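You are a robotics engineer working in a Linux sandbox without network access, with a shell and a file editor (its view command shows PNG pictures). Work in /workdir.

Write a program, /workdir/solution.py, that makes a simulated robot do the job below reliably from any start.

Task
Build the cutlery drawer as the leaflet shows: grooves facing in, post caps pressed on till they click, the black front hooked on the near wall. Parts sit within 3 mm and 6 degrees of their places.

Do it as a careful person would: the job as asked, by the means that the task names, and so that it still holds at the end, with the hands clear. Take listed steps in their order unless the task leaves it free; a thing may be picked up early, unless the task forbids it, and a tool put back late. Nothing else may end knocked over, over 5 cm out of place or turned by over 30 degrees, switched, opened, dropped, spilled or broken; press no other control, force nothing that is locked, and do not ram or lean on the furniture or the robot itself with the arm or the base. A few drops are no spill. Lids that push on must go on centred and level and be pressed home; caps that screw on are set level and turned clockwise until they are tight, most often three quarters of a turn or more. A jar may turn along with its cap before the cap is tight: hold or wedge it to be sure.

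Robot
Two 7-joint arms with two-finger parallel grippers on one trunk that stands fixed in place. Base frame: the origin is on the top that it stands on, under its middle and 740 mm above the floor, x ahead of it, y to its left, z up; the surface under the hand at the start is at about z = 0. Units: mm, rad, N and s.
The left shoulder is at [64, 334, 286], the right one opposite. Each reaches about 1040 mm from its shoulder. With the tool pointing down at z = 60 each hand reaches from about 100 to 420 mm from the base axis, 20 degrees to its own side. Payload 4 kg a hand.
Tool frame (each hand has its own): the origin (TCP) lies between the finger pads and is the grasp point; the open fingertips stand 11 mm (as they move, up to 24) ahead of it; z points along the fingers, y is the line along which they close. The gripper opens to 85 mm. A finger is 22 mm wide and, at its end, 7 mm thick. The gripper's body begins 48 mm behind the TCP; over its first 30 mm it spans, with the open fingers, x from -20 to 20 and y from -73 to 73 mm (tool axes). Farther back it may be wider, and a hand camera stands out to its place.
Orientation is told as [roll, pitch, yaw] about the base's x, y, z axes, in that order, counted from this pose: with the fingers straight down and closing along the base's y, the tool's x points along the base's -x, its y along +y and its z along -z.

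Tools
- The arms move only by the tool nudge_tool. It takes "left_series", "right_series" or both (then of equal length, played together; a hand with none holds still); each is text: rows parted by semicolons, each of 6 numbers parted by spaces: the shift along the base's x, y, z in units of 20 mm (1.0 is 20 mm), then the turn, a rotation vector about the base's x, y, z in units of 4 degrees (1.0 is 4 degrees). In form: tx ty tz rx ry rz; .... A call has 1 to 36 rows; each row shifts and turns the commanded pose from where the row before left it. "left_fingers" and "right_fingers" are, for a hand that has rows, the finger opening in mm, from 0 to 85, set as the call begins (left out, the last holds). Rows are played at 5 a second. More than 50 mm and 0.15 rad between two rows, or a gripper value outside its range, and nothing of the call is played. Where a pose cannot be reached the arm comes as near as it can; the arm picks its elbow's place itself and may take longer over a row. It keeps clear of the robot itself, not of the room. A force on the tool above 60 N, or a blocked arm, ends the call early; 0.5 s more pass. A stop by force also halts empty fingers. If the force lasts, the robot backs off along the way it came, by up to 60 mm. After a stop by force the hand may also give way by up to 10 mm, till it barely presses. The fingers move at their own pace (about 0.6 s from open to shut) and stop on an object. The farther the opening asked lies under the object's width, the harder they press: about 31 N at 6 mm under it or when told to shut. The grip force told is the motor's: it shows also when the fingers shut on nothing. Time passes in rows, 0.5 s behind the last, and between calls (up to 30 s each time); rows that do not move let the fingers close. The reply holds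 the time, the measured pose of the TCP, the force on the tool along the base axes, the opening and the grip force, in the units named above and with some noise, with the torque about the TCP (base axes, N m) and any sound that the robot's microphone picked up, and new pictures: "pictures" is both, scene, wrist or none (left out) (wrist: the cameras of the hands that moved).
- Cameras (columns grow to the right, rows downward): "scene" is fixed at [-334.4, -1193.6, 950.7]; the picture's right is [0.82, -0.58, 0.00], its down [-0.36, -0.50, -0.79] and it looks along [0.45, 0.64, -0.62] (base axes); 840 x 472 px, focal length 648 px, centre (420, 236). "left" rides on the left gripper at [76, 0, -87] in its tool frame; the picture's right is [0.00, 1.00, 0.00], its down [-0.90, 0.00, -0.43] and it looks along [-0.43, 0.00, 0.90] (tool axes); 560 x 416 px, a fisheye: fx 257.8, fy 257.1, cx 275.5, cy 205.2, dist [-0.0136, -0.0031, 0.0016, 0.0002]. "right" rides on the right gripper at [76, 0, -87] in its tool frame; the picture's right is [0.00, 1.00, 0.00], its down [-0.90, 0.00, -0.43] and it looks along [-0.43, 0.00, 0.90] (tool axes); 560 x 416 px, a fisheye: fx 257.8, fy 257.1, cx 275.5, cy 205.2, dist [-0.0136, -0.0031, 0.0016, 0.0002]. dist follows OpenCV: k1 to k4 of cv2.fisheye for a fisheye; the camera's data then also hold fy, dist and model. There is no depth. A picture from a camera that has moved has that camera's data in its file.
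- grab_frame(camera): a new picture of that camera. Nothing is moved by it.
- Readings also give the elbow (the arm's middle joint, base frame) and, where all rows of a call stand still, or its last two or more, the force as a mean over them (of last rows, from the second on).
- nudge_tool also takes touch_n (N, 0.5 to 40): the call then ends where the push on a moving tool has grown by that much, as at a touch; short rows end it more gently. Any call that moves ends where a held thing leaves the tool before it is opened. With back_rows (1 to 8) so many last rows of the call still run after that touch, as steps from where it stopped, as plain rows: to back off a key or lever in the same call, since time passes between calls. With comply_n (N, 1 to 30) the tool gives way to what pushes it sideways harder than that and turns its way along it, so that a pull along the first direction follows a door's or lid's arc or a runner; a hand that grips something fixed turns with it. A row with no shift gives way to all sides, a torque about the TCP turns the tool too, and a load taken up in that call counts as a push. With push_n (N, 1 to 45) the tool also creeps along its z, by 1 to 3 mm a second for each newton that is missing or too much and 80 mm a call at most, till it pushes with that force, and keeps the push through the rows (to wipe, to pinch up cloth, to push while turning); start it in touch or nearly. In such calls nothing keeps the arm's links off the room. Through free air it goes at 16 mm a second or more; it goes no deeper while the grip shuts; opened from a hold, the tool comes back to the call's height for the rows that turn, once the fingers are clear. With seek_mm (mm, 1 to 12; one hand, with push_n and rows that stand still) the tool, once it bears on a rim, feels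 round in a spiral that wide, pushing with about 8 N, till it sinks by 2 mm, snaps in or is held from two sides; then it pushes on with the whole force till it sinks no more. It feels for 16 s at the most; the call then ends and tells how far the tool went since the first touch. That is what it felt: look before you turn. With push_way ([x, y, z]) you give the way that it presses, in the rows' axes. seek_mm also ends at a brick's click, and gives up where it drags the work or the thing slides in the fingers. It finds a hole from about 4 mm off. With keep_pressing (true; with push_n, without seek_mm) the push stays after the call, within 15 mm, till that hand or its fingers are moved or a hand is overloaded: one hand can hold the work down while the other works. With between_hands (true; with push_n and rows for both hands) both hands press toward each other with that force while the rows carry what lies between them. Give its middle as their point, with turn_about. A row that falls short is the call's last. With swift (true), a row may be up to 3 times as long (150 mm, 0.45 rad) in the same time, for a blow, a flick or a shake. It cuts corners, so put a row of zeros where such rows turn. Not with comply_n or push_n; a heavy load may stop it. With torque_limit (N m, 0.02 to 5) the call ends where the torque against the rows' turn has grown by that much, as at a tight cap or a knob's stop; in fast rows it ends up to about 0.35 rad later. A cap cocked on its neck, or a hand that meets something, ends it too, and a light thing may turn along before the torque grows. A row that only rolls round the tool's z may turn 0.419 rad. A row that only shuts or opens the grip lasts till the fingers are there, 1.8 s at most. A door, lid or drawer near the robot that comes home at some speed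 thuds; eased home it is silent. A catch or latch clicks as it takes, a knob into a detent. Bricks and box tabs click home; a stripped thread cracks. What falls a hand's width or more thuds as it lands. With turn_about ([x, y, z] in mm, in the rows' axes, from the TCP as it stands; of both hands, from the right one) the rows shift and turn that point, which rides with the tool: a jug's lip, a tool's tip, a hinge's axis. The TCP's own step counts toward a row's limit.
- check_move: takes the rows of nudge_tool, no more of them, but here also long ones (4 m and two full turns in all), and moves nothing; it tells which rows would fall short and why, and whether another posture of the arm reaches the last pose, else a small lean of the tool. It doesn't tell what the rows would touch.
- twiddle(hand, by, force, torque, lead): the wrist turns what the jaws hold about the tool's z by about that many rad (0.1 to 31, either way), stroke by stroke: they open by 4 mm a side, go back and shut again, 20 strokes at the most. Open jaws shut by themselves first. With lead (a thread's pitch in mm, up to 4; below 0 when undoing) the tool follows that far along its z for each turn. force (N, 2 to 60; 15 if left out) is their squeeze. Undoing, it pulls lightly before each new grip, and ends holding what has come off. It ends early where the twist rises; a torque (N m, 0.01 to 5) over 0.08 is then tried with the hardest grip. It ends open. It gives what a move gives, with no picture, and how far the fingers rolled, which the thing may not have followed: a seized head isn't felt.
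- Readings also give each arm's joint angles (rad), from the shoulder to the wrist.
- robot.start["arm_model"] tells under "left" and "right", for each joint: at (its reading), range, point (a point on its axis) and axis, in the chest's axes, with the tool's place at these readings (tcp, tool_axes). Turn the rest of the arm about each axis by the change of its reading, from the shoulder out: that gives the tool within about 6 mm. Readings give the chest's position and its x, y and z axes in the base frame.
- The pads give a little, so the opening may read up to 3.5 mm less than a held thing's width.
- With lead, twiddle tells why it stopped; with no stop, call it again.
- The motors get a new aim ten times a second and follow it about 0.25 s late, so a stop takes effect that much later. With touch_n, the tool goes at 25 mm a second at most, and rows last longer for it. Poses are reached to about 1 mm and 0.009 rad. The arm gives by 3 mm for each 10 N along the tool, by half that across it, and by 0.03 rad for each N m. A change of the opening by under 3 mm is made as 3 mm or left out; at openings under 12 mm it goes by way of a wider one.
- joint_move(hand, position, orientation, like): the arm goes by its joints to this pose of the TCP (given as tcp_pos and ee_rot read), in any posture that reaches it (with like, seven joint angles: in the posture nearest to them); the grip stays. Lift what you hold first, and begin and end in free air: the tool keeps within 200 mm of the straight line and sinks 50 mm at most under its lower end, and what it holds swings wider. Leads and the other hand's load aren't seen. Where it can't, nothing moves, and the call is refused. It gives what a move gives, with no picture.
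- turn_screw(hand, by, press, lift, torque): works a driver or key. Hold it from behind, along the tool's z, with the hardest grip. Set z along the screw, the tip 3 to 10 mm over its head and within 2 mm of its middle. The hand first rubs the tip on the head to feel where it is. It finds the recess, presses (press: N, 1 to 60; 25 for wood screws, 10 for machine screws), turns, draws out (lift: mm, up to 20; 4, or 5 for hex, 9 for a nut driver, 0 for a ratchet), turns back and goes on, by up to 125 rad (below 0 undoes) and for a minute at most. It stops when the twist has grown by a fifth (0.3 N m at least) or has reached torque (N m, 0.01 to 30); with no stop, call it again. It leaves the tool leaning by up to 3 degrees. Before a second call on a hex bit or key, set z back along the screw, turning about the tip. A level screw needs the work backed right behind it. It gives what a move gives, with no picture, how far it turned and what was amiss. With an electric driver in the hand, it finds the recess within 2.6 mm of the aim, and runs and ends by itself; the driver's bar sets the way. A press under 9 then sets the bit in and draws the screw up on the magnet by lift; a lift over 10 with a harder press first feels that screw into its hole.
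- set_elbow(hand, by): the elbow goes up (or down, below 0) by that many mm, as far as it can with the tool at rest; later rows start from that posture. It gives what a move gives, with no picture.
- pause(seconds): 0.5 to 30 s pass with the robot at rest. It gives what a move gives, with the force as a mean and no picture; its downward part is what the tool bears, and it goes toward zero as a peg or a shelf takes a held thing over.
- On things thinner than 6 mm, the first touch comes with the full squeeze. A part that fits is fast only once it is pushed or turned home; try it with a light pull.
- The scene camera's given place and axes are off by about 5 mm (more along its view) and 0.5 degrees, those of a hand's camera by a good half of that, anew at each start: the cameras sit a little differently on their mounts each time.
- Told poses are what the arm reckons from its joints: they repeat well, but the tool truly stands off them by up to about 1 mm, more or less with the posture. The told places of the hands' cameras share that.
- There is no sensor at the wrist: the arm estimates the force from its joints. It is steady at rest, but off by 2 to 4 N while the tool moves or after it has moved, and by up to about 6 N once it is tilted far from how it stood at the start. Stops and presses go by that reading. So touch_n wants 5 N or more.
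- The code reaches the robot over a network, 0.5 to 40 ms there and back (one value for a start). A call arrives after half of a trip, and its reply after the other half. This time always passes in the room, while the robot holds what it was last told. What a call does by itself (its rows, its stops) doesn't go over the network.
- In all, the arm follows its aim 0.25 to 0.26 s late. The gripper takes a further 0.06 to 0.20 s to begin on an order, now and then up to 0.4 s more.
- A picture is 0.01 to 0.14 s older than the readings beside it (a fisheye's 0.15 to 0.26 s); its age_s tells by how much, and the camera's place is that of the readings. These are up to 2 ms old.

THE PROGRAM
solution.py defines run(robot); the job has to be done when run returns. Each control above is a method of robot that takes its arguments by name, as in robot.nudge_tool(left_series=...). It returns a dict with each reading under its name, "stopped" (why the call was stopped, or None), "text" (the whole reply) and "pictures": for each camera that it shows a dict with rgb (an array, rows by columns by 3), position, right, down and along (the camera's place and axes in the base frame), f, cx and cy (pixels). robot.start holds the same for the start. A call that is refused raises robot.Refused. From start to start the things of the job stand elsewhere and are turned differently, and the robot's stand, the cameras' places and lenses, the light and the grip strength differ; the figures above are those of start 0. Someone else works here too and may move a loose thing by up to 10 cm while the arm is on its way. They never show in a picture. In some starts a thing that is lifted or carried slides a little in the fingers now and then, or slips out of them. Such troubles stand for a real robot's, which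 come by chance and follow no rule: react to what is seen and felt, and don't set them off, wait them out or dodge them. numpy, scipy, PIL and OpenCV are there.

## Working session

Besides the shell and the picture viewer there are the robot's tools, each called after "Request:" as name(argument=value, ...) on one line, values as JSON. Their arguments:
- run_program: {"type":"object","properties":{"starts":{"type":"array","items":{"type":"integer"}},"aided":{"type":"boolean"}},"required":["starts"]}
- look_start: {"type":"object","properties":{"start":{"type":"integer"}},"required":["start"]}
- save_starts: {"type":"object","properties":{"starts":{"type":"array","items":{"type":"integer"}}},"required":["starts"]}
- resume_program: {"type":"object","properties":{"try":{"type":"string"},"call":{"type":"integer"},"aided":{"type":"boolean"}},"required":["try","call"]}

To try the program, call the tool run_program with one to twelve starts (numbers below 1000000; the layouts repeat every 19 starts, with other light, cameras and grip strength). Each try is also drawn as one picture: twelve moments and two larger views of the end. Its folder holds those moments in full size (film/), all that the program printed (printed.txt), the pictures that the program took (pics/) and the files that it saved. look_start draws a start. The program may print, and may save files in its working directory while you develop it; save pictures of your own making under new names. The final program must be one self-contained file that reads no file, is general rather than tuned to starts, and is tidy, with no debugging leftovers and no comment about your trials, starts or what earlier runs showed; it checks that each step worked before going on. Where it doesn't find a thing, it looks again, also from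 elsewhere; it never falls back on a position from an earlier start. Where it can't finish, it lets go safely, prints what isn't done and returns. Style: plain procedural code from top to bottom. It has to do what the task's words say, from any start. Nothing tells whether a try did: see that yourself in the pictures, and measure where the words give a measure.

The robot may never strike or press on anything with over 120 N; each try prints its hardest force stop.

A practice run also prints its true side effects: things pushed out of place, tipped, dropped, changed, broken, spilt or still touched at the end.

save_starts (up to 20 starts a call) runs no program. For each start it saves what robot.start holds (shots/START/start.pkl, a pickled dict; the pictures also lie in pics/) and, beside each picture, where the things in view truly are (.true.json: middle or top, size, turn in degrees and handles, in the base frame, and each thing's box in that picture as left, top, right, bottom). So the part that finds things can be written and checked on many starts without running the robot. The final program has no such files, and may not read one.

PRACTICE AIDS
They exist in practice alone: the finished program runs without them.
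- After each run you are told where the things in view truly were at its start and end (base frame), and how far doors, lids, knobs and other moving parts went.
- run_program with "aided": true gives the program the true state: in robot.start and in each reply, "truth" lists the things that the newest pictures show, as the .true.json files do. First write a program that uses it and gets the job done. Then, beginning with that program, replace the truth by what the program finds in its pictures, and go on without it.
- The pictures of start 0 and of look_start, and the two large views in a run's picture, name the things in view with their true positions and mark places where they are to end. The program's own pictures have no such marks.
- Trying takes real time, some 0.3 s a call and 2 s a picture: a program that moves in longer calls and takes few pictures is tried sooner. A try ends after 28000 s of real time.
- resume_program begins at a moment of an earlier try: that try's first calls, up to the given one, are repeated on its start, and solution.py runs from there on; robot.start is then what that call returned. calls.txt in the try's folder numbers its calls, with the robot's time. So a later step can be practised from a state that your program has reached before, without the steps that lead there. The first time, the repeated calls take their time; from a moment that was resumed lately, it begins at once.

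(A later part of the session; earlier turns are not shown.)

```bash
cd /workdir && cat src/40_arms.py
```

```text
# ---------------------------------------------------------------- what the arms can reach

UPPER_ARM, FOREARM, WRIST = 421.0, 314.0, 309.0
CAMERA = np.array([76.0, 0.0, -87.0])  # in the tool's frame
HIGH = 330.0  # a height of the TCP that clears all that stands on the bench
TOLD_AXES = np.diag([-1, 1, -1])  # the tool's axes where its orientation is told as zero
SHORT = "it fell short"


def posture(hand, tool):
    """Elbow, wrist, the wrist's bend and the last joint's angle, with the elbow up."""
    shoulder, along = cell.shoulder[hand], tool[:3, 2]
    wrist = tool[:3, 3] - WRIST * along
    span = np.linalg.norm(wrist - shoulder)
    out = (wrist - shoulder) / span
    cosine = np.clip((UPPER_ARM ** 2 + span ** 2 - FOREARM ** 2) / (2 * UPPER_ARM * span), -1, 1)
    elbow = shoulder + UPPER_ARM * (out * cosine + unit((0, 0, 1) - out * out[2]) * np.sqrt(1 - cosine ** 2))
    forearm = unit(wrist - elbow) @ tool[:3, :3]
    return elbow, wrist, np.arccos(forearm[2]), np.arctan2(forearm[1], forearm[0])


def box_points(boxes, spacing):
    grids = [np.meshgrid(*[np.linspace(box[k], box[k + 1], int((box[k + 1] - box[k]) / spacing) + 2)
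                           for k in (0, 2, 4)]) for box in boxes]
    return np.concatenate([np.stack(grid, -1).reshape(-1, 3) for grid in grids])


@cache
def hand_points(width):
    """Points of the fingers and their links, in slices, and of the gripper, its camera and the wrist."""
    lead, half, elbows = finger_lead(width), width / 2, 62 + width / 10
    slices = [(11, half + 7, lead), (11, half + 8, lead - 12), (12, half + 11, lead - 24), (14, half + 15, lead - 36),
              *np.linspace((20, half + 33, lead - 46), (20, elbows, -58 - width / 3), 4), (20, elbows, -95)]
    finger = np.unique(box_points([(-x, x, half, y, z, z) for x, y, z in slices], 8), axis=0)
    body = box_points([(-20, 20, -25, 25, -60, -48), (-36, 36, -36, 36, -300, -70), (55, 98, -22, 22, -125, -76),
                       (40, 82, -45, 45, -200, -155)], 24)
    return np.concatenate([finger, finger * (1, -1, 1), body])


def strain(hand, tool, points):
    """0 for an easy pose, more towards the arm's limits, and infinite where the arm cannot
    take it or would bring the points (in the tool's frame) near the robot or the leaflets."""
    elbow, wrist, bend, twist = posture(hand, tool)
    span = np.linalg.norm(wrist - cell.shoulder[hand])
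    beyond = -np.sign(cell.shoulder[hand][1]) * tool[1, 3]  # how far it is on the other arm's side
    if not (252 < span < 727 and 0.2 < bend < 1.9 and beyond < 470):
        return np.inf
    if wrist[0] < cell.shoulder[hand][0] + 20 and abs(wrist[1] - cell.shoulder[hand][1]) < 150:
        return np.inf  # behind the shoulder, where the arm winds up
    points = apply(tool, points)
    from_mast = np.linalg.norm(np.linspace(elbow, wrist, 6)[:, :2], axis=1).min()
    for other, shoulder in cell.shoulder.items():
        room = np.where(points[:, 2] < 120, 54, 66 if other == hand else 80)
        if (np.linalg.norm(points[:, :2] - shoulder[:2], axis=1) < room).any():
            return np.inf
    if (np.linalg.norm(points[:, :2], axis=1) < 55).any() or from_mast < 100:
        return np.inf  # the mast between the arms
    if cell.drawer is not None:
        local = apply(np.linalg.inv(cell.drawer), points)
        room = np.interp(local[:, 1], *cell.leaflets) + np.minimum(0.45 * local[:, 2], 60)
        if ((local[:, 2] < 285) & (local[:, 0] > room)).any():
            return np.inf  # the leaflets that stand behind the drawer
    from_other = np.linalg.norm((wrist - cell.shoulder[HANDS[hand == "left"]])[:2])
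    costs = ((285 - span) / 30, (span - 600) / 100, (0.3 - bend) * 8, (abs(twist) - 2.3) * 3,
             (160 - from_mast) / 25, (170 - from_other) / 20, (beyond - 300) / 100)
    return np.maximum(costs, 0).sum()


def apart(tree, points, gap):
    return tree is None or np.isinf(tree.query(points, distance_upper_bound=gap)[0]).all()


def easy(hand, tool, points):
    """The strain of a pose to stop at: the last joint must be off its stop there."""
    return strain(hand, tool, points) if abs(posture(hand, tool)[3]) < 2.8 else np.inf


def yaw_and_lean(tool):
    """Splits the tool's orientation into a turn about the vertical and a lean from it."""
    yaw = 2 * np.arctan2(*Rotation.from_matrix(tool[:3, :3] @ DOWN[:3, :3]).as_quat()[2:])
    return yaw, unpose(pose(rz=-yaw) @ tool @ DOWN)[3:]


def leg(start, end, turns):
    """Poses on the straight way to the end, one for each row, with so many extra full turns."""
    (yaw, lean), (end_yaw, end_lean) = yaw_and_lean(start), yaw_and_lean(end)
    turn = wrap(end_yaw - yaw) + 2 * np.pi * turns
    shift = end[:3, 3] - start[:3, 3]
    rows = int(max(np.linalg.norm(shift) / 42, np.hypot(turn, np.linalg.norm(end_lean - lean)) / 0.13)) + 1
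    return [pose(*(start[:3, 3] + t * shift), rz=yaw + t * turn) @ pose(0, 0, 0, *(lean + t * (end_lean - lean))) @ DOWN
            for t in np.arange(1, rows + 1) / rows]


def occupied(hand, fingers=None):
    """Points of the hand, opened as it is or wider, and of its load."""
    points = hand_points(max(opening(hand), fingers or 0))[::3]
    if cell.load and cell.load.hand == hand:
        points = np.concatenate([points, apply(cell.load.held, box_points(cell.load.form.boxes, 30))])
    return points


def route(hand, stops, points, beside):
    """A way through the stops that keeps clear, also of the points beside, with the last joint in range, or None."""
    way = [cell.aim[hand]]
    joint = cell.reading[hand + "_joint angles"][6] * cell.twist_sign[hand]
    for stop in stops:
        if stop is not stops[-1] and min(np.abs(stop - other).max() for other in (way[-1], stops[-1])) < 1e-6:
            continue
        for turns in (0, 1, -1):
            poses = leg(way[-1], stop, turns)
            twists = np.unwrap([posture(hand, p)[3] for p in [way[-1]] + poses])
            twists += 2 * np.pi * np.round((joint - twists[0]) / (2 * np.pi))
            if np.abs(twists[1:]).max() < max(2.95, abs(twists[0]) + 0.02):
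                break
        else:
            return None
        if stop is not stops[0] and not all(np.isfinite(strain(hand, p, points)) and apart(beside, apply(p, points), 25)
                                            for p in poses[:-1]):
            return None
        way, joint = way + poses, twists[-1]
    return way[1:]


# ---------------------------------------------------------------- moving

def measured(hand):
    tool = pose(*cell.reading[hand + "_tcp_pos"])
    tool[:3, :3] = Rotation.from_euler("xyz", cell.reading[hand + "_ee_rot"]).as_matrix() @ TOLD_AXES
    return tool


def opening(hand):
    return cell.reading[hand + "_width"]


def force(hand):
    return np.array(cell.reading[hand + "_ft_force"])


def short_of(hand, tool):
    miss = unpose(between(tool, measured(hand)))
    return np.linalg.norm(miss[:3]) > 4 or np.linalg.norm(miss[3:]) > 0.04


def command(control, **arguments):
    """Calls one of the robot's controls and notes its readings."""
    try:
        reply = getattr(cell.robot, control)(**arguments)
    except cell.robot.Refused as refusal:
        raise Trouble("a move was refused (%s)" % refusal) from None
    cell.reading.update({key: value for key, value in reply.items() if key != "pictures"})
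    cell.clicks += "snap" in reply["text"] or "click" in reply["text"]
    return reply


def play(hand, poses, fingers=None, **options):
    """Moves the hand's aim through the poses. Returns why it was stopped, or None."""
    if fingers is not None:
        options[hand + "_fingers"] = float(fingers)
    poses = steps(cell.aim[hand], poses[0], 48) + list(poses[1:])
    for first in range(0, len(poses), 36):
        way = [cell.aim[hand]] + poses[first:first + 36]
        rows = [np.r_[(b[:3, 3] - a[:3, 3]) / 20, unpose(b @ np.linalg.inv(a))[3:] / (4 * DEG)]
                for a, b in zip(way, way[1:])]
        options[hand + "_series"] = "; ".join(" ".join("%.5f" % value for value in row) for row in rows)
        reply = command("nudge_tool", **options)
        stopped = reply["stopped"] or ("out of reach" in reply["text"] and short_of(hand, way[-1]) and SHORT)
        cell.aim[hand] = way[-1]
        if stopped:
            cell.aim[hand] = measured(hand)
            return stopped
    return None


def anchor(hand):
    """In free air: brings the reckoned aim to within the arm's smallest step of where the hand is."""
    tool, limit = measured(hand), np.repeat([0.35, 0.003], 3)
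    cell.aim[hand] = tool @ pose(*np.clip(unpose(between(tool, cell.aim[hand])), -limit, limit))


def steps(start, end, length):
    """Poses on a short straight way, so many mm apart."""
    change = unpose(between(start, end))
    count = int(max(np.linalg.norm(change[:3]) / length, np.linalg.norm(change[3:]) / 0.14)) + 1
    return [start @ pose(*(change * k / count)) for k in range(1, count + 1)]


def glide(hand, tool, length=25.0, fingers=None, **options):
    return play(hand, steps(cell.aim[hand], tool, length), fingers, **options)


def park_pose(hand):
    side = np.sign(cell.shoulder[hand][1])
    return pose(*(cell.shoulder[hand][:2] + (215, 345 * side)), HIGH, rz=1.2 * side) @ DOWN


def bulge(hand, start, end):
    """A stop, if one is needed, that keeps a way from passing close over the shoulder, where the arm winds up."""
    base, poses = cell.shoulder[hand][:2], [start] + leg(start, end, 0)
    radii = [np.linalg.norm(p[:2, 3] - base) for p in poses]
    k = int(np.argmin(radii))
    if radii[k] > min(radii[0], radii[-1], 340) - 25:
        return []
    return [pose(*(min(360, max(radii)) - radii[k]) * unit(poses[k][:2, 3] - base)) @ poses[k]]


def detours(hand, tool, points):
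    """Stops on the way to a pose: up, across and down; first straight and low, then round and high."""
    here, base = cell.aim[hand], cell.shoulder[hand][:2]
    level = 108 - min(apply(p, points)[:, 2].min() - p[2, 3] for p in (here, tool))
    outward = unit((here[:2, 3] + tool[:2, 3]) / 2 - base)
    hubs = [] if cell.drawer is None else [cell.drawer[:2, 3]]
    for height in (level, level + 70, max(HIGH, level + 205)):
        start, end = (at_height(p, max(p[2, 3], height)) for p in (here, tool))
        yield [start] + bulge(hand, start, end) + [end, tool]
        for hub in [None] + hubs + [base + 330 * outward, base + 480 * outward]:
            yield [start] + ([] if hub is None else [pose(*(hub - p[:2, 3])) @ p for p in (start, end)]) + [end, tool]
    chance = np.random.default_rng(0)
    for _ in range(300):
        start, end = (at_height(p, max(p[2, 3], level)) for p in (here, tool))
        hubs = [pose(*(p[:2, 3] + chance.normal(0, 130, 2)), level + chance.uniform(0, 220),
                     rz=heading(p) + chance.normal(0, 0.8)) @ DOWN for p in (here, tool)]
        if all(np.isfinite(strain(hand, hub, points)) for hub in hubs):
            yield [start] + hubs + [end, tool]


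def raise_elbow(hand):
    """Brings the elbow back up where it has sunk to one side."""
    sunk = posture(hand, measured(hand))[0] - cell.reading[hand + "_elbow"]
    if np.linalg.norm(sunk) > 60 and sunk[2] > 8:
        trace("elbow", np.round(sunk))
        with suppress(Trouble):
            command("set_elbow", hand=hand, by=300)
        anchor(hand)


def wound_up(hand, limit=2.0):
    """Whether the shoulder, the upper arm or the forearm has rolled over, so that the elbow cannot stay up."""
    return np.abs(cell.reading[hand + "_joint angles"])[[0, 2, 4]].max() > limit


def go(hand, tool, fingers=None, alone=True):
    """Takes the hand through free air to a pose. If it is to be alone, the other hand is parked first."""
    other = HANDS[hand == "left"]
    if alone and not cell.parked[other]:
        park(other, alone=False)
    beside = None if alone else cKDTree(apply(measured(other), occupied(other)))
    points = occupied(hand, fingers)
    way = next(filter(None, (route(hand, stops, points, beside) for stops in detours(hand, tool, points))), None)
    if way is None:
        raise Trouble("the %s hand finds no clear way" % hand)
    cell.parked[hand] = False
    for stretch in np.array_split(way, len(way) // 11 + 1):
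        raise_elbow(hand)
        stopped = play(hand, stretch, fingers)
        if stopped == SHORT:  # a step towards its own side gives the arm room again
            glide(hand, pose(*60 * unit((park_pose(hand) - cell.aim[hand])[:2, 3])) @ cell.aim[hand], 12, touch_n=8)
        if stopped:
            raise Trouble("the %s hand did not get there (%s)" % (hand, stopped))
    anchor(hand)
    if np.linalg.norm((tool - measured(hand))[:3, 3]) > 5:
        raise Trouble("the %s hand did not get there" % hand)


def tool_at(hand, joints):
    """The pose that the tool has at these joint angles."""
    model, moved, tool = cell.model[hand], pose(*cell.reading["chest position"]), np.eye(4)
    for point, axis, turn in zip(np.array(model["point"]), np.array(model["axis"]), joints - model["at"]):
        moved = moved @ pose(*point, *turn * axis) @ pose(*-point)
    tool[:3] = np.c_[np.transpose(model["tool_axes"]), model["tcp"]]
    return moved @ tool


def move_joints(hand, tool, like):
    turn = Rotation.from_matrix(tool[:3, :3] @ TOLD_AXES).as_euler("xyz")
    command("joint_move", hand=hand, position=tool[:3, 3].tolist(), orientation=turn.tolist(), like=like.tolist())
    trace("unwound", cell.reading[hand + "_joint angles"], np.round(unpose(between(tool, measured(hand))), 2))
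    cell.aim[hand] = measured(hand)


def straighten(hand):
    """Moves the arm by its joints into its plain posture, high over its parking place."""
    tool = raised(park_pose(hand), 50)
    if glide(hand, at_height(cell.aim[hand], tool[2, 3])):
        raise Trouble("the %s hand does not get up" % hand)
    bearing = np.arctan2(*(tool[:3, 3] - cell.shoulder[hand])[1::-1])
    plain = np.array([bearing * cell.swing_sign[hand], 0.25, 0, 1.3, 0, 1.6, 0])
    joints = np.array(cell.reading[hand + "_joint angles"])
    trace("unwind", joints, np.round(measured(hand)[:3, 3]), bool(cell.load))
    if joints[5] < 0:  # the wrist has flipped: it is swung out straight, and rolled back there
        for stop in (np.r_[joints[:5], -0.3, joints[6]], np.r_[plain[:5], 0.3, plain[6]]):
            move_joints(hand, tool_at(hand, stop), stop)
    move_joints(hand, tool, plain)


def park(hand, alone=True):
    """Takes the hand out to its side. An arm that has wound itself up is put straight."""
    try:
        go(hand, park_pose(hand), alone=alone)
    except Trouble:
        if not wound_up(hand):
            raise
        straighten(hand)
    cell.parked[hand] = True
    if wound_up(hand, 1.3):
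        with suppress(Trouble):
            straighten(hand)


def travel(hand, tool, fingers=None, alone=True):
    """Goes to a pose; by way of the parking place if the arm is wound up, or winds up on the way."""
    if not wound_up(hand):
        try:
            return go(hand, tool, fingers, alone)
        except Trouble:
            if not wound_up(hand):
                raise
    park(hand, alone)
    return go(hand, tool, fingers, alone)


def look(hand):
    """A picture from the hand's camera, with the hand at rest."""
    reply = command("nudge_tool", **{hand + "_series": "0 0 0 0 0 0"}, pictures="wrist")
    return make_view(hand, reply["pictures"][hand], measured(hand), opening(hand))


def wake(robot):
    """Takes in the robot's state and lifts both hands clear."""
    cell.model = model = robot.start["arm_model"]
    cell.robot, cell.reading, cell.drawer, cell.leaflets = robot, dict(robot.start), None, ([0], [125])
    cell.built, cell.loose, cell.slots, cell.shunned, cell.searched, cell.tried = [], [], [], [], [], []
    cell.astray = []  # parts that may have fallen, as they were last known; without a score, only roughly
    cell.white, cell.load, cell.clicks = {}, None, 0
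    chest = np.array(robot.start["chest position"])
    cell.shoulder = {h: chest + (*model[h]["point"][0][:2], model[h]["point"][1][2]) for h in HANDS}
    cell.swing_sign = {h: np.sign(model[h]["axis"][0][2]) for h in HANDS}
    cell.twist_sign = {h: -np.sign(np.dot(model[h]["axis"][6], model[h]["tool_axes"][2])) for h in HANDS}
    cell.mount = {h: np.eye(4) for h in HANDS}
    cell.drawer_for = {}  # the drawer's pose as each arm reckons it
    cell.aim = {h: measured(h) for h in HANDS}
    cell.parked = {h: True for h in HANDS}
    for hand in HANDS:
        glide(hand, at_height(cell.aim[hand], max(HIGH, cell.aim[hand][2, 3])))
```

```bash
cd /workdir && cat src/50_steps.py
```

```text
# ---------------------------------------------------------------- getting to know the bench

def turn_to(hand, tool):
    return abs(wrap(heading(tool) - heading(cell.aim[hand])))


def viewpoint(hand, point, height, yaws):
    """The easiest pose that has the hand's camera over the point, or as near to that as the arm can."""
    points, outward = hand_points(85), unit(point[:2] - cell.shoulder[hand][:2])
    for shift in (0, 30, -30, 60, -60, 100, -100, 150, -150, 200, -200):
        tools = [pose(*(point[:2] + shift * outward), height, rz=yaw) @ pose(-25) @ DOWN for yaw in yaws]
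        costs = [easy(hand, tool, points) + 0.1 * turn_to(hand, tool) for tool in tools]
        if np.isfinite(min(costs)):
            return tools[int(np.argmin(costs))]
    raise Trouble("the %s hand cannot look there" % hand)


def nearest_hand(point):
    return min(HANDS, key=lambda hand: np.linalg.norm(point[:2] - cell.shoulder[hand][:2]))


def look_over(hand, point, height, yaws=np.arange(8) * np.pi / 4):
    travel(hand, viewpoint(hand, point, height, yaws), fingers=85)
    return look(hand)


def look_about(stands):
    """The views from those of the (hand, point, height, yaws) that can be reached."""
    views = []
    for stand in stands:
        with suppress(Trouble):
            views.append(look_over(*stand))
    if not views:
        raise Trouble("no hand gets to a place to look from")
    return views


def find_drawer():
    """Finds the drawer's bottom from high up and returns the views taken."""
    views = []
    for x, y in ((365, 250), (365, 480), (520, 200)):
        for hand in HANDS[::-1]:
            cell.parked = dict.fromkeys(HANDS, True)
            views.append(look_over(hand, np.array([x, y * np.sign(cell.shoulder[hand][1])]), 400, [0]))
        cell.parked = dict.fromkeys(HANDS, False)
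        score, drawer = max((spot_drawer(view) for view in views[-2:]), key=lambda find: find[0])
        if score > 0.55:
            cell.drawer = drawer
            return views
    raise Trouble("the drawer's bottom was not found")


def calibrate(hand, views):
    """Finds how the hand's camera truly sits, and its white, from views of the drawer's bottom."""
    def arrange(values):
        for view in views:
            view.camera = view.told @ pose(*values[:6])
        return [(view, BOTTOM, cell.drawer @ pose(*values[6:9], rz=values[9]), ()) for view in near]

    near = [view for view in views if np.linalg.norm(view.tool[:2, 3] - cell.drawer[:2, 3]) < 600]
    values, _, found = settle(arrange, np.zeros(10), (3, 3, 4, 0.007, 0.007, 0.007, 8, 8, 1, 0.05),
                              (12, 12, 12, 8, 8, 8, 5, 5, 3, 3, 2, 1.5))
    if found.mean() < 0.5:
        raise Trouble("the %s camera does not make out the drawer's bottom" % hand)
    cell.mount[hand], cell.drawer = pose(*values[:6]), arrange(values)[0][2]
    cell.drawer_for[hand] = cell.drawer
    plate = apply(cell.drawer, box_points([(-70, 70, -110, 110, FLOOR, FLOOR)], 10))
    cell.white[hand] = np.median([np.median(sample(view.rgb, project(view, plate[visible(view, plate)])), 0)
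                                  for view in near if visible(view, plate).sum() > 100], 0)


def bench_spots(hand, shift=(0, 0, 0)):
    """The places round the drawer, on this hand's side, where parts are looked for."""
    spots = [(0, -440, 0), (-110, -290, 0), (-180, -80, 0), (-180, 90, 0), (-90, 325, 0), (50, 325, 0)]
    return [point for point in apply(cell.drawer, np.add(spots, shift)) if nearest_hand(point) == hand]


def survey():
    """Looks over the drawer and round it with both hands, and takes stock of the loose parts."""
    views = find_drawer()
    for hand in HANDS[::-1]:
        spots, middle = bench_spots(hand), cell.drawer[:3, 3]
        stands = [(hand, point, 240, [0]) for point in spots if point[1] < middle[1]]
        stands += [(hand, middle, height, [heading(cell.drawer) + yaw])
                   for yaw, height in ((np.pi / 2, 215), (0, 130), (-np.pi / 2, 215))]
        stands += [(hand, point, 240, [0]) for point in spots if point[1] >= middle[1]]
        views += look_about(stands)
        calibrate(hand, [view for view in views if view.hand == hand])
    cell.leaflets = leaflet_edge(views)
    take_stock(views, cell.drawer @ pose(-100, -40), (620, 1300))
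    cell.slots = [part for part in cell.loose if part.form in RAILS]


def search_near(centre):
    """Looks round a place from two sides, and takes stock there anew."""
    views = look_about([(nearest_hand(centre), centre + shift, 230) for shift in ((0, 45, 0), (0, -45, 0))])
    cell.loose = [part for part in cell.loose if np.linalg.norm(part.at[:2, 3] - centre[:2]) > 110]
    take_stock(views, pose(*centre[:2]), (560, 560))


def search_bench(attempt):
    """Looks over the whole bench again, from other places at each attempt. Returns the views."""
    shift = apply(pose(rz=2.1 * attempt), (0, 70, 0))
    stands = [(hand, point, 290) for hand in HANDS[::-1] for point in bench_spots(hand, shift)]
    views = look_about(stands + [(nearest_hand(cell.drawer[:3, 3]), cell.drawer[:3, 3] + shift / 2, 250)])
    cell.loose = []
    take_stock(views, cell.drawer @ pose(-100, -40), (620, 1300))
    return views


# ---------------------------------------------------------------- choosing a grip

def handling(depth, spare, offsets, turns, rims):
    return SimpleNamespace(depth=depth, spare=spare, offsets=offsets, turns=turns, rims=rims)


# For each form: how far down the fingertips take it and how much wider they open; where along it
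# they may take it (towards the camera, best first); in how many turns it fits its seat; and how far
# above its seat it has something to enter.
HANDLING = {
    LONG_WALL: handling(26, 18, (0, 12, -12), 1, (60,)),
    SHORT_WALL: handling(24, 18, (-6, -14, 8), 1, (60,)),
    LONG_DIVIDER: handling(24, 20, (0, 12, -12), 2, (60,)),
    CROSS_DIVIDER: handling(22, 20, (19, 22), 2, (60, 21)),
    BIN: handling(12, 16, (0, 15, -15), 2, (60, 42)),
    CAP: handling(12, 16, (0,), 12, ()),
    FRONT: handling(12, 20, (0, 15, -15, 30, -30), 1, (14,))}
TILTS = (0, 2.5, -2.5, 5, -5, 9, -9, 16, -16, 24, -24, 32, -32, 40, -40, 47, -47)


def grips(form):
    """Tool poses in the part's frame, each with a cost and the width that is gripped."""
    way = HANDLING[form]
    places = [(1.2 * np.sqrt(rank), pose(offset), form.size[1]) for rank, offset in enumerate(way.offsets)]
    if form is BIN:  # or by one of its walls
        places += [(4, pose(*side * np.array(wall[:2]), rz=wall[2]), 2.2)
                   for wall in ((38.4, 0, np.pi / 2), (0, 26.4, 0)) for side in (-1, 1)]
    turns = np.arange(0, 360, 15 if form is CAP else 180) * DEG
    for (cost, place, width), turn, tilt in itertools.product(places, turns, TILTS):
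        height = form.size[2] - way.depth + 11 * abs(np.sin(tilt * DEG))
        tips = pose(rz=turn) @ place @ pose(z=height, ry=tilt * DEG)
        grip = tips @ DOWN @ pose(z=-finger_lead(width))
        if form in (SHORT_WALL, CROSS_DIVIDER):  # from beyond its end, the camera sees less well where that is
            cost += max(0, abs(apply(grip, CAMERA)[0]) - form.size[0] / 2) / 3
        yield cost + abs(tilt) / 8, grip, width


def lookout(part, grip):
    """The pose over a grip from which the camera has the part in view; of a board, the top face alone."""
    form, above = part.form, raised(grip, 65 + part.form.size[0] / 6)
    eye, limit = apply(above, CAMERA)[0], form.size[0] / 2 - 14
    return part.at @ pose((np.clip(eye, -limit, limit) - eye) * (form in BOARDS)) @ above


def bumps(tool, points, things):
    """Whether the points of a hand that comes straight down to this pose meet one of the things."""
    points = apply(tool, points)
    points = points[points[:, 2] < 110]
    return any(inside(form.bulk - (0, 0, 0, 0, 100, 0), apply(np.linalg.inv(at), points), (2.5, 2.5, 1.5)).any()
               for form, at in things if np.linalg.norm(at[:2, 3] - tool[:2, 3]) < 330)


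def alike(first, second):
    change = unpose(between(first, second))
    return np.linalg.norm(change[:3]) < 15 and np.linalg.norm(change[3:]) < 0.2


def cheapest_first(plans):
    return sorted((plan for plan in plans if plan.cost < np.inf), key=lambda plan: plan.cost)


def workable(plan):
    """Whether the hand has reach and room for a plan, both at the part and at the seat."""
    part = plan.part
    points = hand_points(plan.wide)
    take, put = part.at @ plan.grip, cell.drawer @ plan.seat @ plan.grip
    stops = [raised(tool, up) for tool in (take, put) for up in (0, 25, 85)] + [lookout(part, plan.grip)]
    return (all(np.isfinite(easy(plan.hand, tool, points)) for tool in stops)
            and not bumps(take, points, scenery()) and not bumps(put, points, scenery(part)))


def plan_grip(part, seat):
    """The hand, the grip and the turn of the seat that are easiest both at the part and at the seat, or None."""
    form, way, plans = part.form, HANDLING[part.form], []
    seats = [seat @ pose(rz=2 * np.pi * k / way.turns) for k in range(way.turns)]
    hull = hand_points(form.size[1] + way.spare)[::11]
    for hand, (cost, grip, width) in itertools.product(HANDS, grips(form)):
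        take = part.at @ grip
        cost += easy(hand, take, hull) + 0.3 * cell.parked[hand] + 0.1 * turn_to(hand, take)
        if not np.isfinite(cost):
            continue
        cost -= 1.5 * alike(cell.aim[hand], lookout(part, grip))
        cost += sum(1 + 2 * (abs(tool[:3, 1] @ take[:3, 1]) > 0.92) for tool in cell.shunned
                    if np.linalg.norm(tool[:3, 3] - take[:3, 3]) < 8)
        for turned in seats:
            put = cell.drawer @ turned @ grip
            twist = abs(posture(hand, put)[3] - posture(hand, take)[3])
            plans.append(SimpleNamespace(cost=cost + easy(hand, put, hull) + 0.08 * twist, part=part, form=form,
                                         hand=hand, grip=grip, width=width, wide=width + way.spare, seat=turned))
    return next(filter(workable, cheapest_first(plans)), None)


def next_plan(form):
    """Shares the parts of this form out among their free seats, and returns the plan for the first."""
    plans = [[plan_grip(part, seat) for part in in_stock(form)] for seat in free_seats(form)]
    pairs = linear_sum_assignment(np.array([[plan.cost if plan else 1e3 for plan in row] for row in plans]))
    chosen = [plans[seat][part] for seat, part in zip(*pairs) if plans[seat][part]]
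    if chosen:
        return chosen[0]
    if len(in_stock(form)) < len(free_seats(form)):
        raise Lost("a %s is missing" % form.name)
    write_off(in_stock(form)[0])  # to be stood up somewhere else
    raise Trouble("no hand can take the %s straight to its place" % form.name)


# ---------------------------------------------------------------- picking up and putting back

def approach(form):
    """Goes to a part of this form and measures it from close by. Returns the plan for it."""
    plan = next_plan(form)
    for _ in range(6):
        part, hand, above = plan.part, plan.hand, lookout(plan.part, plan.grip)
        cell.shunned.append(part.at @ plan.grip)  # till the hand has got there
        travel(hand, above, fingers=max(45, plan.wide))
        cell.shunned.pop()
        if not find_near(part, look(hand)):
            search_near(part.at[:3, 3])
            plan = next_plan(form)
            continue
        trace("pre", form.name, hand, np.round(unpose(part.at), 2), np.round(unpose(between(DOWN, plan.grip)), 2), plan.width)
        plan = plan_grip(part, plan.seat) or next_plan(form)
        if plan.hand == hand and alike(above, lookout(plan.part, plan.grip)):
            return plan
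    raise Lost("the %s is not clearly seen" % form.name)


def write_off(part):
    """Takes a part out of the stock, to be looked for where it was."""
    cell.loose.remove(part)
    cell.astray.append(Part(part.form, part.at))


def close_on(load):
    """Shuts the fingers on a part. Its plan becomes the load, and tells how the part is held."""
    hand = load.hand
    play(hand, [cell.aim[hand]] * 3, max(0, load.width - 8))
    miss = unpose(between(load.part.at @ load.grip, measured(hand))) * (1, 0, 1, 0, 1, 0)  # the jaws centre it sideways
    load.held = np.linalg.inv(load.grip @ pose(*miss))
    load.origin, cell.load = measured(hand) @ load.held, load
    cell.loose, cell.astray = ([part for part in parts if part is not load.part] for parts in (cell.loose, cell.astray))


def reach_in(plan):
    """Moves the open hand the last of the way to a part. Returns whether it got there; if not, it has drawn back."""
    hand, start, tool = plan.hand, cell.aim[plan.hand], plan.part.at @ plan.grip
    if not glide(hand, tool, 4, touch_n=7):
        return True
    there = between(measured(hand), tool)[2, 3] < 4  # the fingertips may touch what the part stands on or beside
    glide(hand, backed(measured(hand), 1) if there else start, 10)
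    return there


def pick_up(load):
    """Takes a standing part as planned and lifts it."""
    hand, tool = load.hand, load.part.at @ load.grip
    play(hand, steps(cell.aim[hand], raised(tool, 60), 25), load.wide)
    stopped = glide(hand, raised(tool, HANDLING[load.form].depth + 4), 25)
    anchor(hand)
    if stopped or not reach_in(load):
        cell.shunned.append(tool)
        write_off(load.part)
        raise Trouble("the fingers met something on their way to the %s" % load.form.name)
    close_on(load)
    carry(load, steps(cell.aim[hand], raised(tool, 20), 7) + steps(raised(tool, 20), raised(tool, 100), 27))


def holds(load):
    return abs(opening(load.hand) - load.width) < min(3.6, 0.6 * load.width)


def carry(load, poses, **options):
    """Moves the hand that has a load, and checks that it still has it."""
    stopped = play(load.hand, poses, **options)
    if not holds(load):
        raise Trouble("the %s is not in the fingers" % load.form.name)
    return stopped


def tool_for(load, at):
    return at @ np.linalg.inv(load.held)


def transport(load, at):
    """Takes the load through free air to a pose."""
    travel(load.hand, tool_for(load, at))
    if not holds(load):
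        raise Trouble("the %s is not in the fingers" % load.form.name)


def bring(load, at, length=5.0, **options):
    return carry(load, steps(cell.aim[load.hand], tool_for(load, at), length), **options)


def height_over(load, goal):
    return (measured(load.hand) @ load.held)[2, 3] - goal[2, 3]


def wiggle(load, start, drop, size):
    """Lets the load feel its way down by so much, swaying along, across and about the vertical."""
    poses, lever = [], max(80, load.form.size[0] / 2)
    for k in range(1, 49):
        fade, down = size * min(1, k / 3, (48 - k) / 6), np.interp(k, (0, 39, 48), (0, 0.6 * drop, drop))
        along, across, turn = fade * np.sin(k * np.array([0.7, 0.93, 0.52])) * (2.0, 1.4, 0.7)
        poses.append(tool_for(load, raised(start, -down) @ pose(along, across, rz=turn / lever)))
    carry(load, poses)


def toe_in(load, rim, size):
    """Lets a board feel its way into its two slots, one end after the other. Each end goes in
    drawn back from its slot's bottom, since an end that catches only turns the board in the fingers."""
    side, poses = np.sign(apply(np.linalg.inv(load.held), (10, 0, 0))[0]), []
    for k in range(69):
        first = np.interp(k, (0, 32, 68), (2.5, -7.5, -10))
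        second = np.interp(k, (0, 32, 68), (12, 4.5, -10))
        along = np.interp(k, (30, 34, 62, 68), (-1.3, 1.2, 1.2, 0))
        across = 2.2 * size * min(1, k / 2, (68 - k) / 6) * np.sin(0.85 * k)
        lean = side * (second - first) / load.form.size[0]
        poses.append(tool_for(load, rim @ pose(side * along, across, (first + second) / 2, ry=lean)))
    carry(load, poses)


def lower(load, goal, size):
    """Lowers the load into its seat, feeling its way at each rim. Returns whether it got down."""
    hand, rims = load.hand, HANDLING[load.form].rims
    for rim in rims:
        slots = load.form in BOARDS and rim == rims[0]
        start = raised(goal, rim + (7 if slots else 2.5))
        if bring(load, start, touch_n=12):
            trace("lowered", rim, height_over(load, goal), True)
            return False
        anchor(hand)
        free = force(hand)
        if slots:
            toe_in(load, raised(goal, rim), size)
        else:
            wiggle(load, start, 12, size)
        push = (force(hand) - free)[:2]
        trace("pushed", np.round(push, 1), height_over(load, goal) - rim)
        if height_over(load, goal) > rim - 4:
            return False
        goal = pose(*np.clip(0.3 * push, -1.5, 1.5) * (np.abs(push) > 2)) @ goal
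    touch_down(load, goal)
    trace("lowered", 0, height_over(load, goal), False)
    return height_over(load, goal) < (3 if load.form in BOARDS else 7)


def touch_down(load, goal):
    """Lowers the load till it rests on something, at the latest a little under its goal."""
    if not bring(load, raised(goal, min(2.5, height_over(load, goal))), touch_n=12):
        bring(load, raised(goal, -5), 2, touch_n=10)


def let_go(load, back=45, up=0):
    """Opens the fingers and draws the hand away, back along its axis or up."""
    hand, tool = load.hand, measured(load.hand)
    play(hand, [tool] * 3, load.wide)
    if cell.load is load:
        cell.load = None
    glide(hand, raised(backed(tool, back), up), 14)
    anchor(hand)


def set_down(load, at):
    """Stands the load in a rack or on the bench, and lets go of it."""
    transport(load, raised(at, 125))
    bring(load, raised(at, 50), 25)
    if abs(at[2, 3] - RACK) < 2 and lean_of(at) < 5 * DEG:
        bring(load, raised(at, RAIL - RACK + 3), touch_n=10)
        wiggle(load, raised(at, height_over(load, at) + 1), 10, 1.2)
    touch_down(load, at)
    trace("set down", height_over(load, at))
    let_go(load)


def ease_up(load, height, pull, away):
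    """Lifts the load gently to a height. If it holds fast, it is let go where it was, and the hand is drawn away."""
    at = cell.aim[load.hand] @ load.held
    if at[2, 3] < height and bring(load, at_height(at, height), touch_n=pull):
        bring(load, at, touch_n=8)
        let_go(load, *away)
        cell.astray.append(Part(load.form, at, 1.0))
        raise Trouble("the %s is stuck" % load.form.name)


def put_back(load):
    """Puts the load back where it was taken from, which sets it straight again."""
    ease_up(load, RIM + 15, 6 if load.form is CAP else 8, (0, 40))
    set_down(load, load.origin)
    if hasattr(load, "seat"):
        cell.loose.append(load.part)
    else:
        cell.astray.append(Part(load.form, load.origin, 1.0))


# ---------------------------------------------------------------- measuring over the drawer

def sight_drawer(view, others):
    """The drawer's pose as this view sees it, and where the built boards stand within their play."""
    def placed(values):
        drawer, shifts = cell.drawer_for[view.hand] @ pose(*values[:6]), values[6:].reshape(-1, 2)
        return [(BOTTOM, drawer)] + [(form, drawer @ seat @ pose(*shift))
                                     for (form, seat), shift in zip(cell.built, shifts)]

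    def arrange(values):
        things = placed(values)
        return [(view, form, at, [other for other in things + others if other[1] is not at])
                for form, at in things if form in BOARDS + [BOTTOM]]

    spread = [0.8, 0.8, 0.15, 0.0004, 0.0004, 0.003]
    spread += [slack * (form in BOARDS) for form, _ in cell.built for slack in (0.8, 0.4)]
    values, _, found = settle(arrange, np.zeros(len(spread)), spread, (8, 5, 3, 2, 1.5))
    trace("drawer", np.round(values[:3], 1), np.round(values[3:6] / DEG, 2), len(found), round(found.mean(), 2), np.round(values[6:14], 1))
    if found.mean() < 0.4:
        raise Trouble("the drawer is not clearly seen")
    return placed(values)


def upper_edges(form, depth):
    """The edges of the form's faces that look up, down to this depth under its top."""
    edges = form.edges
    return edges[(edges[:, 2:, 2] > 0).any(1) & (edges[:, 0, 2] >= form.size[2] - depth)]


def cross_edge(load):
    """The middle and the outward direction of the edge across a held board's outline that lies under the camera."""
    edges = upper_edges(load.form, 0)
    edges = edges[edges[:, 1, 1] != 0]
    x, outward = edges[:, 0, 0], (edges[:, 2] + edges[:, 3]) * (1, 1, 0)
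    ahead = apply(np.linalg.inv(load.held), CAMERA)[0] - x
    faces_eye = outward[:, 0] * ahead > 0
    best = np.argmin(np.abs(ahead) + 20 * faces_eye)
    return edges[x == x[best], 0].mean(0), outward[best]


def shift_along(load, view):
    """How far along its x a held board lies from where it is reckoned: where it first ends, going outward."""
    (middle, outward), at = cross_edge(load), view.tool @ load.held
    points = middle + np.outer((-0.8, -0.4, 0, 0.4, 0.8), (0, 1, 0))
    if not visible(view, apply(at, points)).all():
        return 0.0
    scale = np.linalg.norm(np.diff(project(view, apply(at, [middle, middle + outward])), axis=0))
    shifts = np.arange(-18 * scale, 18 * scale) / 4 / scale
    colours = sample(view.rgb, project(view, apply(at, points[:, None] + shifts[:, None] * outward))).mean(0)
    contrast = colour_steps(colours[None])[1][0]
    capped = np.minimum(contrast, 2.5)
    peaks = (contrast[12:-1] >= contrast[11:-2]) & (contrast[12:-1] > contrast[13:])
    merit = peaks * (capped[12:-1] - np.maximum.accumulate(capped)[:-13])
    best = 12 + merit.argmax()
    best += contrast[best:best + 14].argmax() if contrast[best:best + 14].max() > 3 * contrast[best] else 0
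    return shifts[best] * outward[0]


def sight_load(load, views):
    """Measures where the load sits in the fingers, taking it to be level."""
    def fitted(slide):
        return settle(lambda v: [(view, seen, view.tool @ pose(*v) @ load.held, ()) for view in views],
                      np.zeros(6), (along, 1, slide, 0, 0, 0.008), reaches)[0]

    form, edges, along, reaches = load.form, upper_edges(load.form, 13), 1.5, (12, 8, 4, 2)
    if form in BOARDS:  # first by its sides, then by an edge across it
        edges = edges[(edges[:, 1, 0] != 0) & (np.abs(edges[:, 0, 1]) == form.size[1] / 2)]
        along, reaches = 0, (6, 4, 3, 2)
    seen = replace(form, edges=edges)
    has_slid = form in (BIN, CAP) and fitted(3)[2] > 4
    trace("held", has_slid, np.round(fitted(3 * has_slid)[:3], 2))
    load.held = pose(*fitted(3 * has_slid)) @ load.held
    if form in BOARDS:
        trace("shift", np.round([shift_along(load, view) * np.sign(load.held[0, 0]) for view in views], 1))
        load.held = load.held @ pose(np.median([shift_along(load, view) for view in views]))


# ---------------------------------------------------------------- fitting a part

def line_up(load, things):
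    """The load's seat; for a divider, moved so that its ends are over the grooves as the walls now stand."""
    drawer = things[0][1]
    if load.form.colour != "brown":
        return drawer @ load.seat
    walls = [(seat, at) for (form, seat), (_, at) in zip(cell.built, things[1:]) if form.cuts]
    ends = []
    for end in apply(load.seat, np.outer((-0.5, 0.5), load.form.size * (1, 0, 0))):
        seat, at = min(walls, key=lambda wall: abs(apply(np.linalg.inv(wall[0]), end)[1]))
        ends.append(apply(at @ np.linalg.inv(seat), end))
    along = ends[1] - ends[0]
    return pose(*np.mean(ends, 0), rz=np.arctan2(along[1], along[0]))


def feel_height(load, goal):
    """Rests a held board lightly on the rim beside its slots, which tells how far it has slid down in the fingers."""
    rim = at_height(goal, RIM) @ pose(0, 9)
    bring(load, raised(rim, height_over(load, rim)))
    bring(load, raised(rim, -4.5), 2, touch_n=8)
    slid = height_over(load, rim)
    trace("sag", slid)
    load.held = load.held @ pose(z=-max(slid, 0))
    bring(load, raised(rim, 12))
    if not -2.5 < slid < 9:
        raise Trouble("the %s has slid in the fingers" % load.form.name)


def take_aim(load):
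    """Takes the load over its seat and measures both in one picture. Returns the pose it is to get to.
    A board is seen against three backgrounds, and the front is held clear of the posts."""
    form, views = load.form, []
    hover = at_height(cell.drawer_for[load.hand] @ load.seat, 102)
    shifts = [(4, -12, 4), (-4, 19, 4), (0, 9, -5)] if form in BOARDS else [(0, -3.5 * (form is FRONT), 0)]
    transport(load, hover @ pose(*shifts[0]))
    for shift in shifts:
        bring(load, hover @ pose(*shift), 12)
        views.append(look(load.hand))
    sight_load(load, views)
    goal = line_up(load, sight_drawer(views[-1], [(form, views[-1].tool @ load.held)]))
    if form in BOARDS:
        feel_height(load, goal)
        sight_load(load, views)
    return goal


def press_on(load, goal):
    """Finds the peg with the cap and presses the cap on. Returns whether it clicked."""
    hand, clicks = load.hand, cell.clicks
    bring(load, raised(goal, 13), touch_n=10)
    anchor(hand)
    bring(load, raised(goal, 8.5), 2, touch_n=7)
    for feel in ({"seek_mm": 5}, {}):  # a cap that slips straight onto its peg leaves nothing to feel for
        sank = play(hand, [cell.aim[hand]] * (5 if feel else 12), push_n=36, push_way=[0, 0, -1], **feel)
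        cell.aim[hand] = measured(hand)
        trace("pressed", height_over(load, goal), np.round(between(goal, measured(hand) @ load.held)[:2, 3], 1))
        if cell.clicks > clicks:
            return True
        if sank or height_over(load, goal) > 3:
            break
    play(hand, [cell.aim[hand]] * 3)
    return cell.clicks > clicks


def seen_seated(view, form, seat):
    things = sight_drawer(view, [(form, cell.drawer @ seat)])
    values, _, found = settle(lambda v: [(view, form, things[0][1] @ seat @ pose(*v), things)],
                              np.zeros(6), (1, 0.7, 3, 0.003, 0.02 * (form is not CAP), 0.005), (6, 4, 3, 2, 2))
    trace("built", np.round(values[:3], 1), np.round(values[3:] / DEG, 2), len(found), round(found.mean(), 2))
    return found.mean() > 0.4 and values[2] + abs(values[4]) * form.size[0] / 2 < 5


def seated(hand, form, seat):
    """Looks at a fitted part from one side of it, or from both. Returns whether it is in its seat."""
    inward = seat[:3, 1] * (-np.sign(seat[:3, 3] @ seat[:3, 1]) or 1.0)
    for aside in (70, -45, 30):
        point = apply(cell.drawer, seat[:3, 3] + aside * inward)
        with suppress(Trouble):
            if seen_seated(look_over(hand, point, 200, heading(cell.aim[hand]) + np.arange(8) * np.pi / 4), form, seat):
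                return True
    return False


def fingertips_on(places):
    """The hands and poses, easiest first, that have the lowest edge of the shut fingertips on that hand's place."""
    touches = []
    for hand, turn, tilt in itertools.product(HANDS, np.arange(8) * np.pi / 4, np.array([0, 16, -16, 32, -32]) * DEG):
        tips = places[hand] @ pose(rz=turn) @ pose(ry=tilt) @ pose(-10 * np.sign(tilt))
        tool = tips @ DOWN @ pose(z=-finger_lead(0))
        touches.append(SimpleNamespace(cost=easy(hand, tool, hand_points(0)) + 6 * abs(tilt), hand=hand, tool=tool))
    if not cheapest_first(touches):
        raise Trouble("no hand can feel there")
    return [(touch.hand, touch.tool) for touch in cheapest_first(touches)]


def cap_is_home(seat):
    """Feels with shut fingertips for a cap left on this peg and presses it. Returns whether it is there and home."""
    hand, tool = fingertips_on({hand: cell.drawer_for[hand] @ seat @ pose(z=CAP.size[2]) for hand in HANDS})[0]
    travel(hand, raised(tool, 30), fingers=0)
    glide(hand, raised(tool, -4.5), 2, touch_n=7)
    felt = -2 < measured(hand)[2, 3] - tool[2, 3] < 4
    trace("!felt", bool(felt), measured(hand)[2, 3] - tool[2, 3])
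    if felt:
        play(hand, [cell.aim[hand]] * 12, push_n=36, push_way=[0, 0, -1])
        cell.aim[hand] = measured(hand)
    glide(hand, raised(tool, 30), 14)
    anchor(hand)
    clicked = cell.clicks > len(SEATS[CAP]) - len(free_seats(CAP))  # each cap clicks once
    return felt and clicked and seated(hand, CAP, seat)
```

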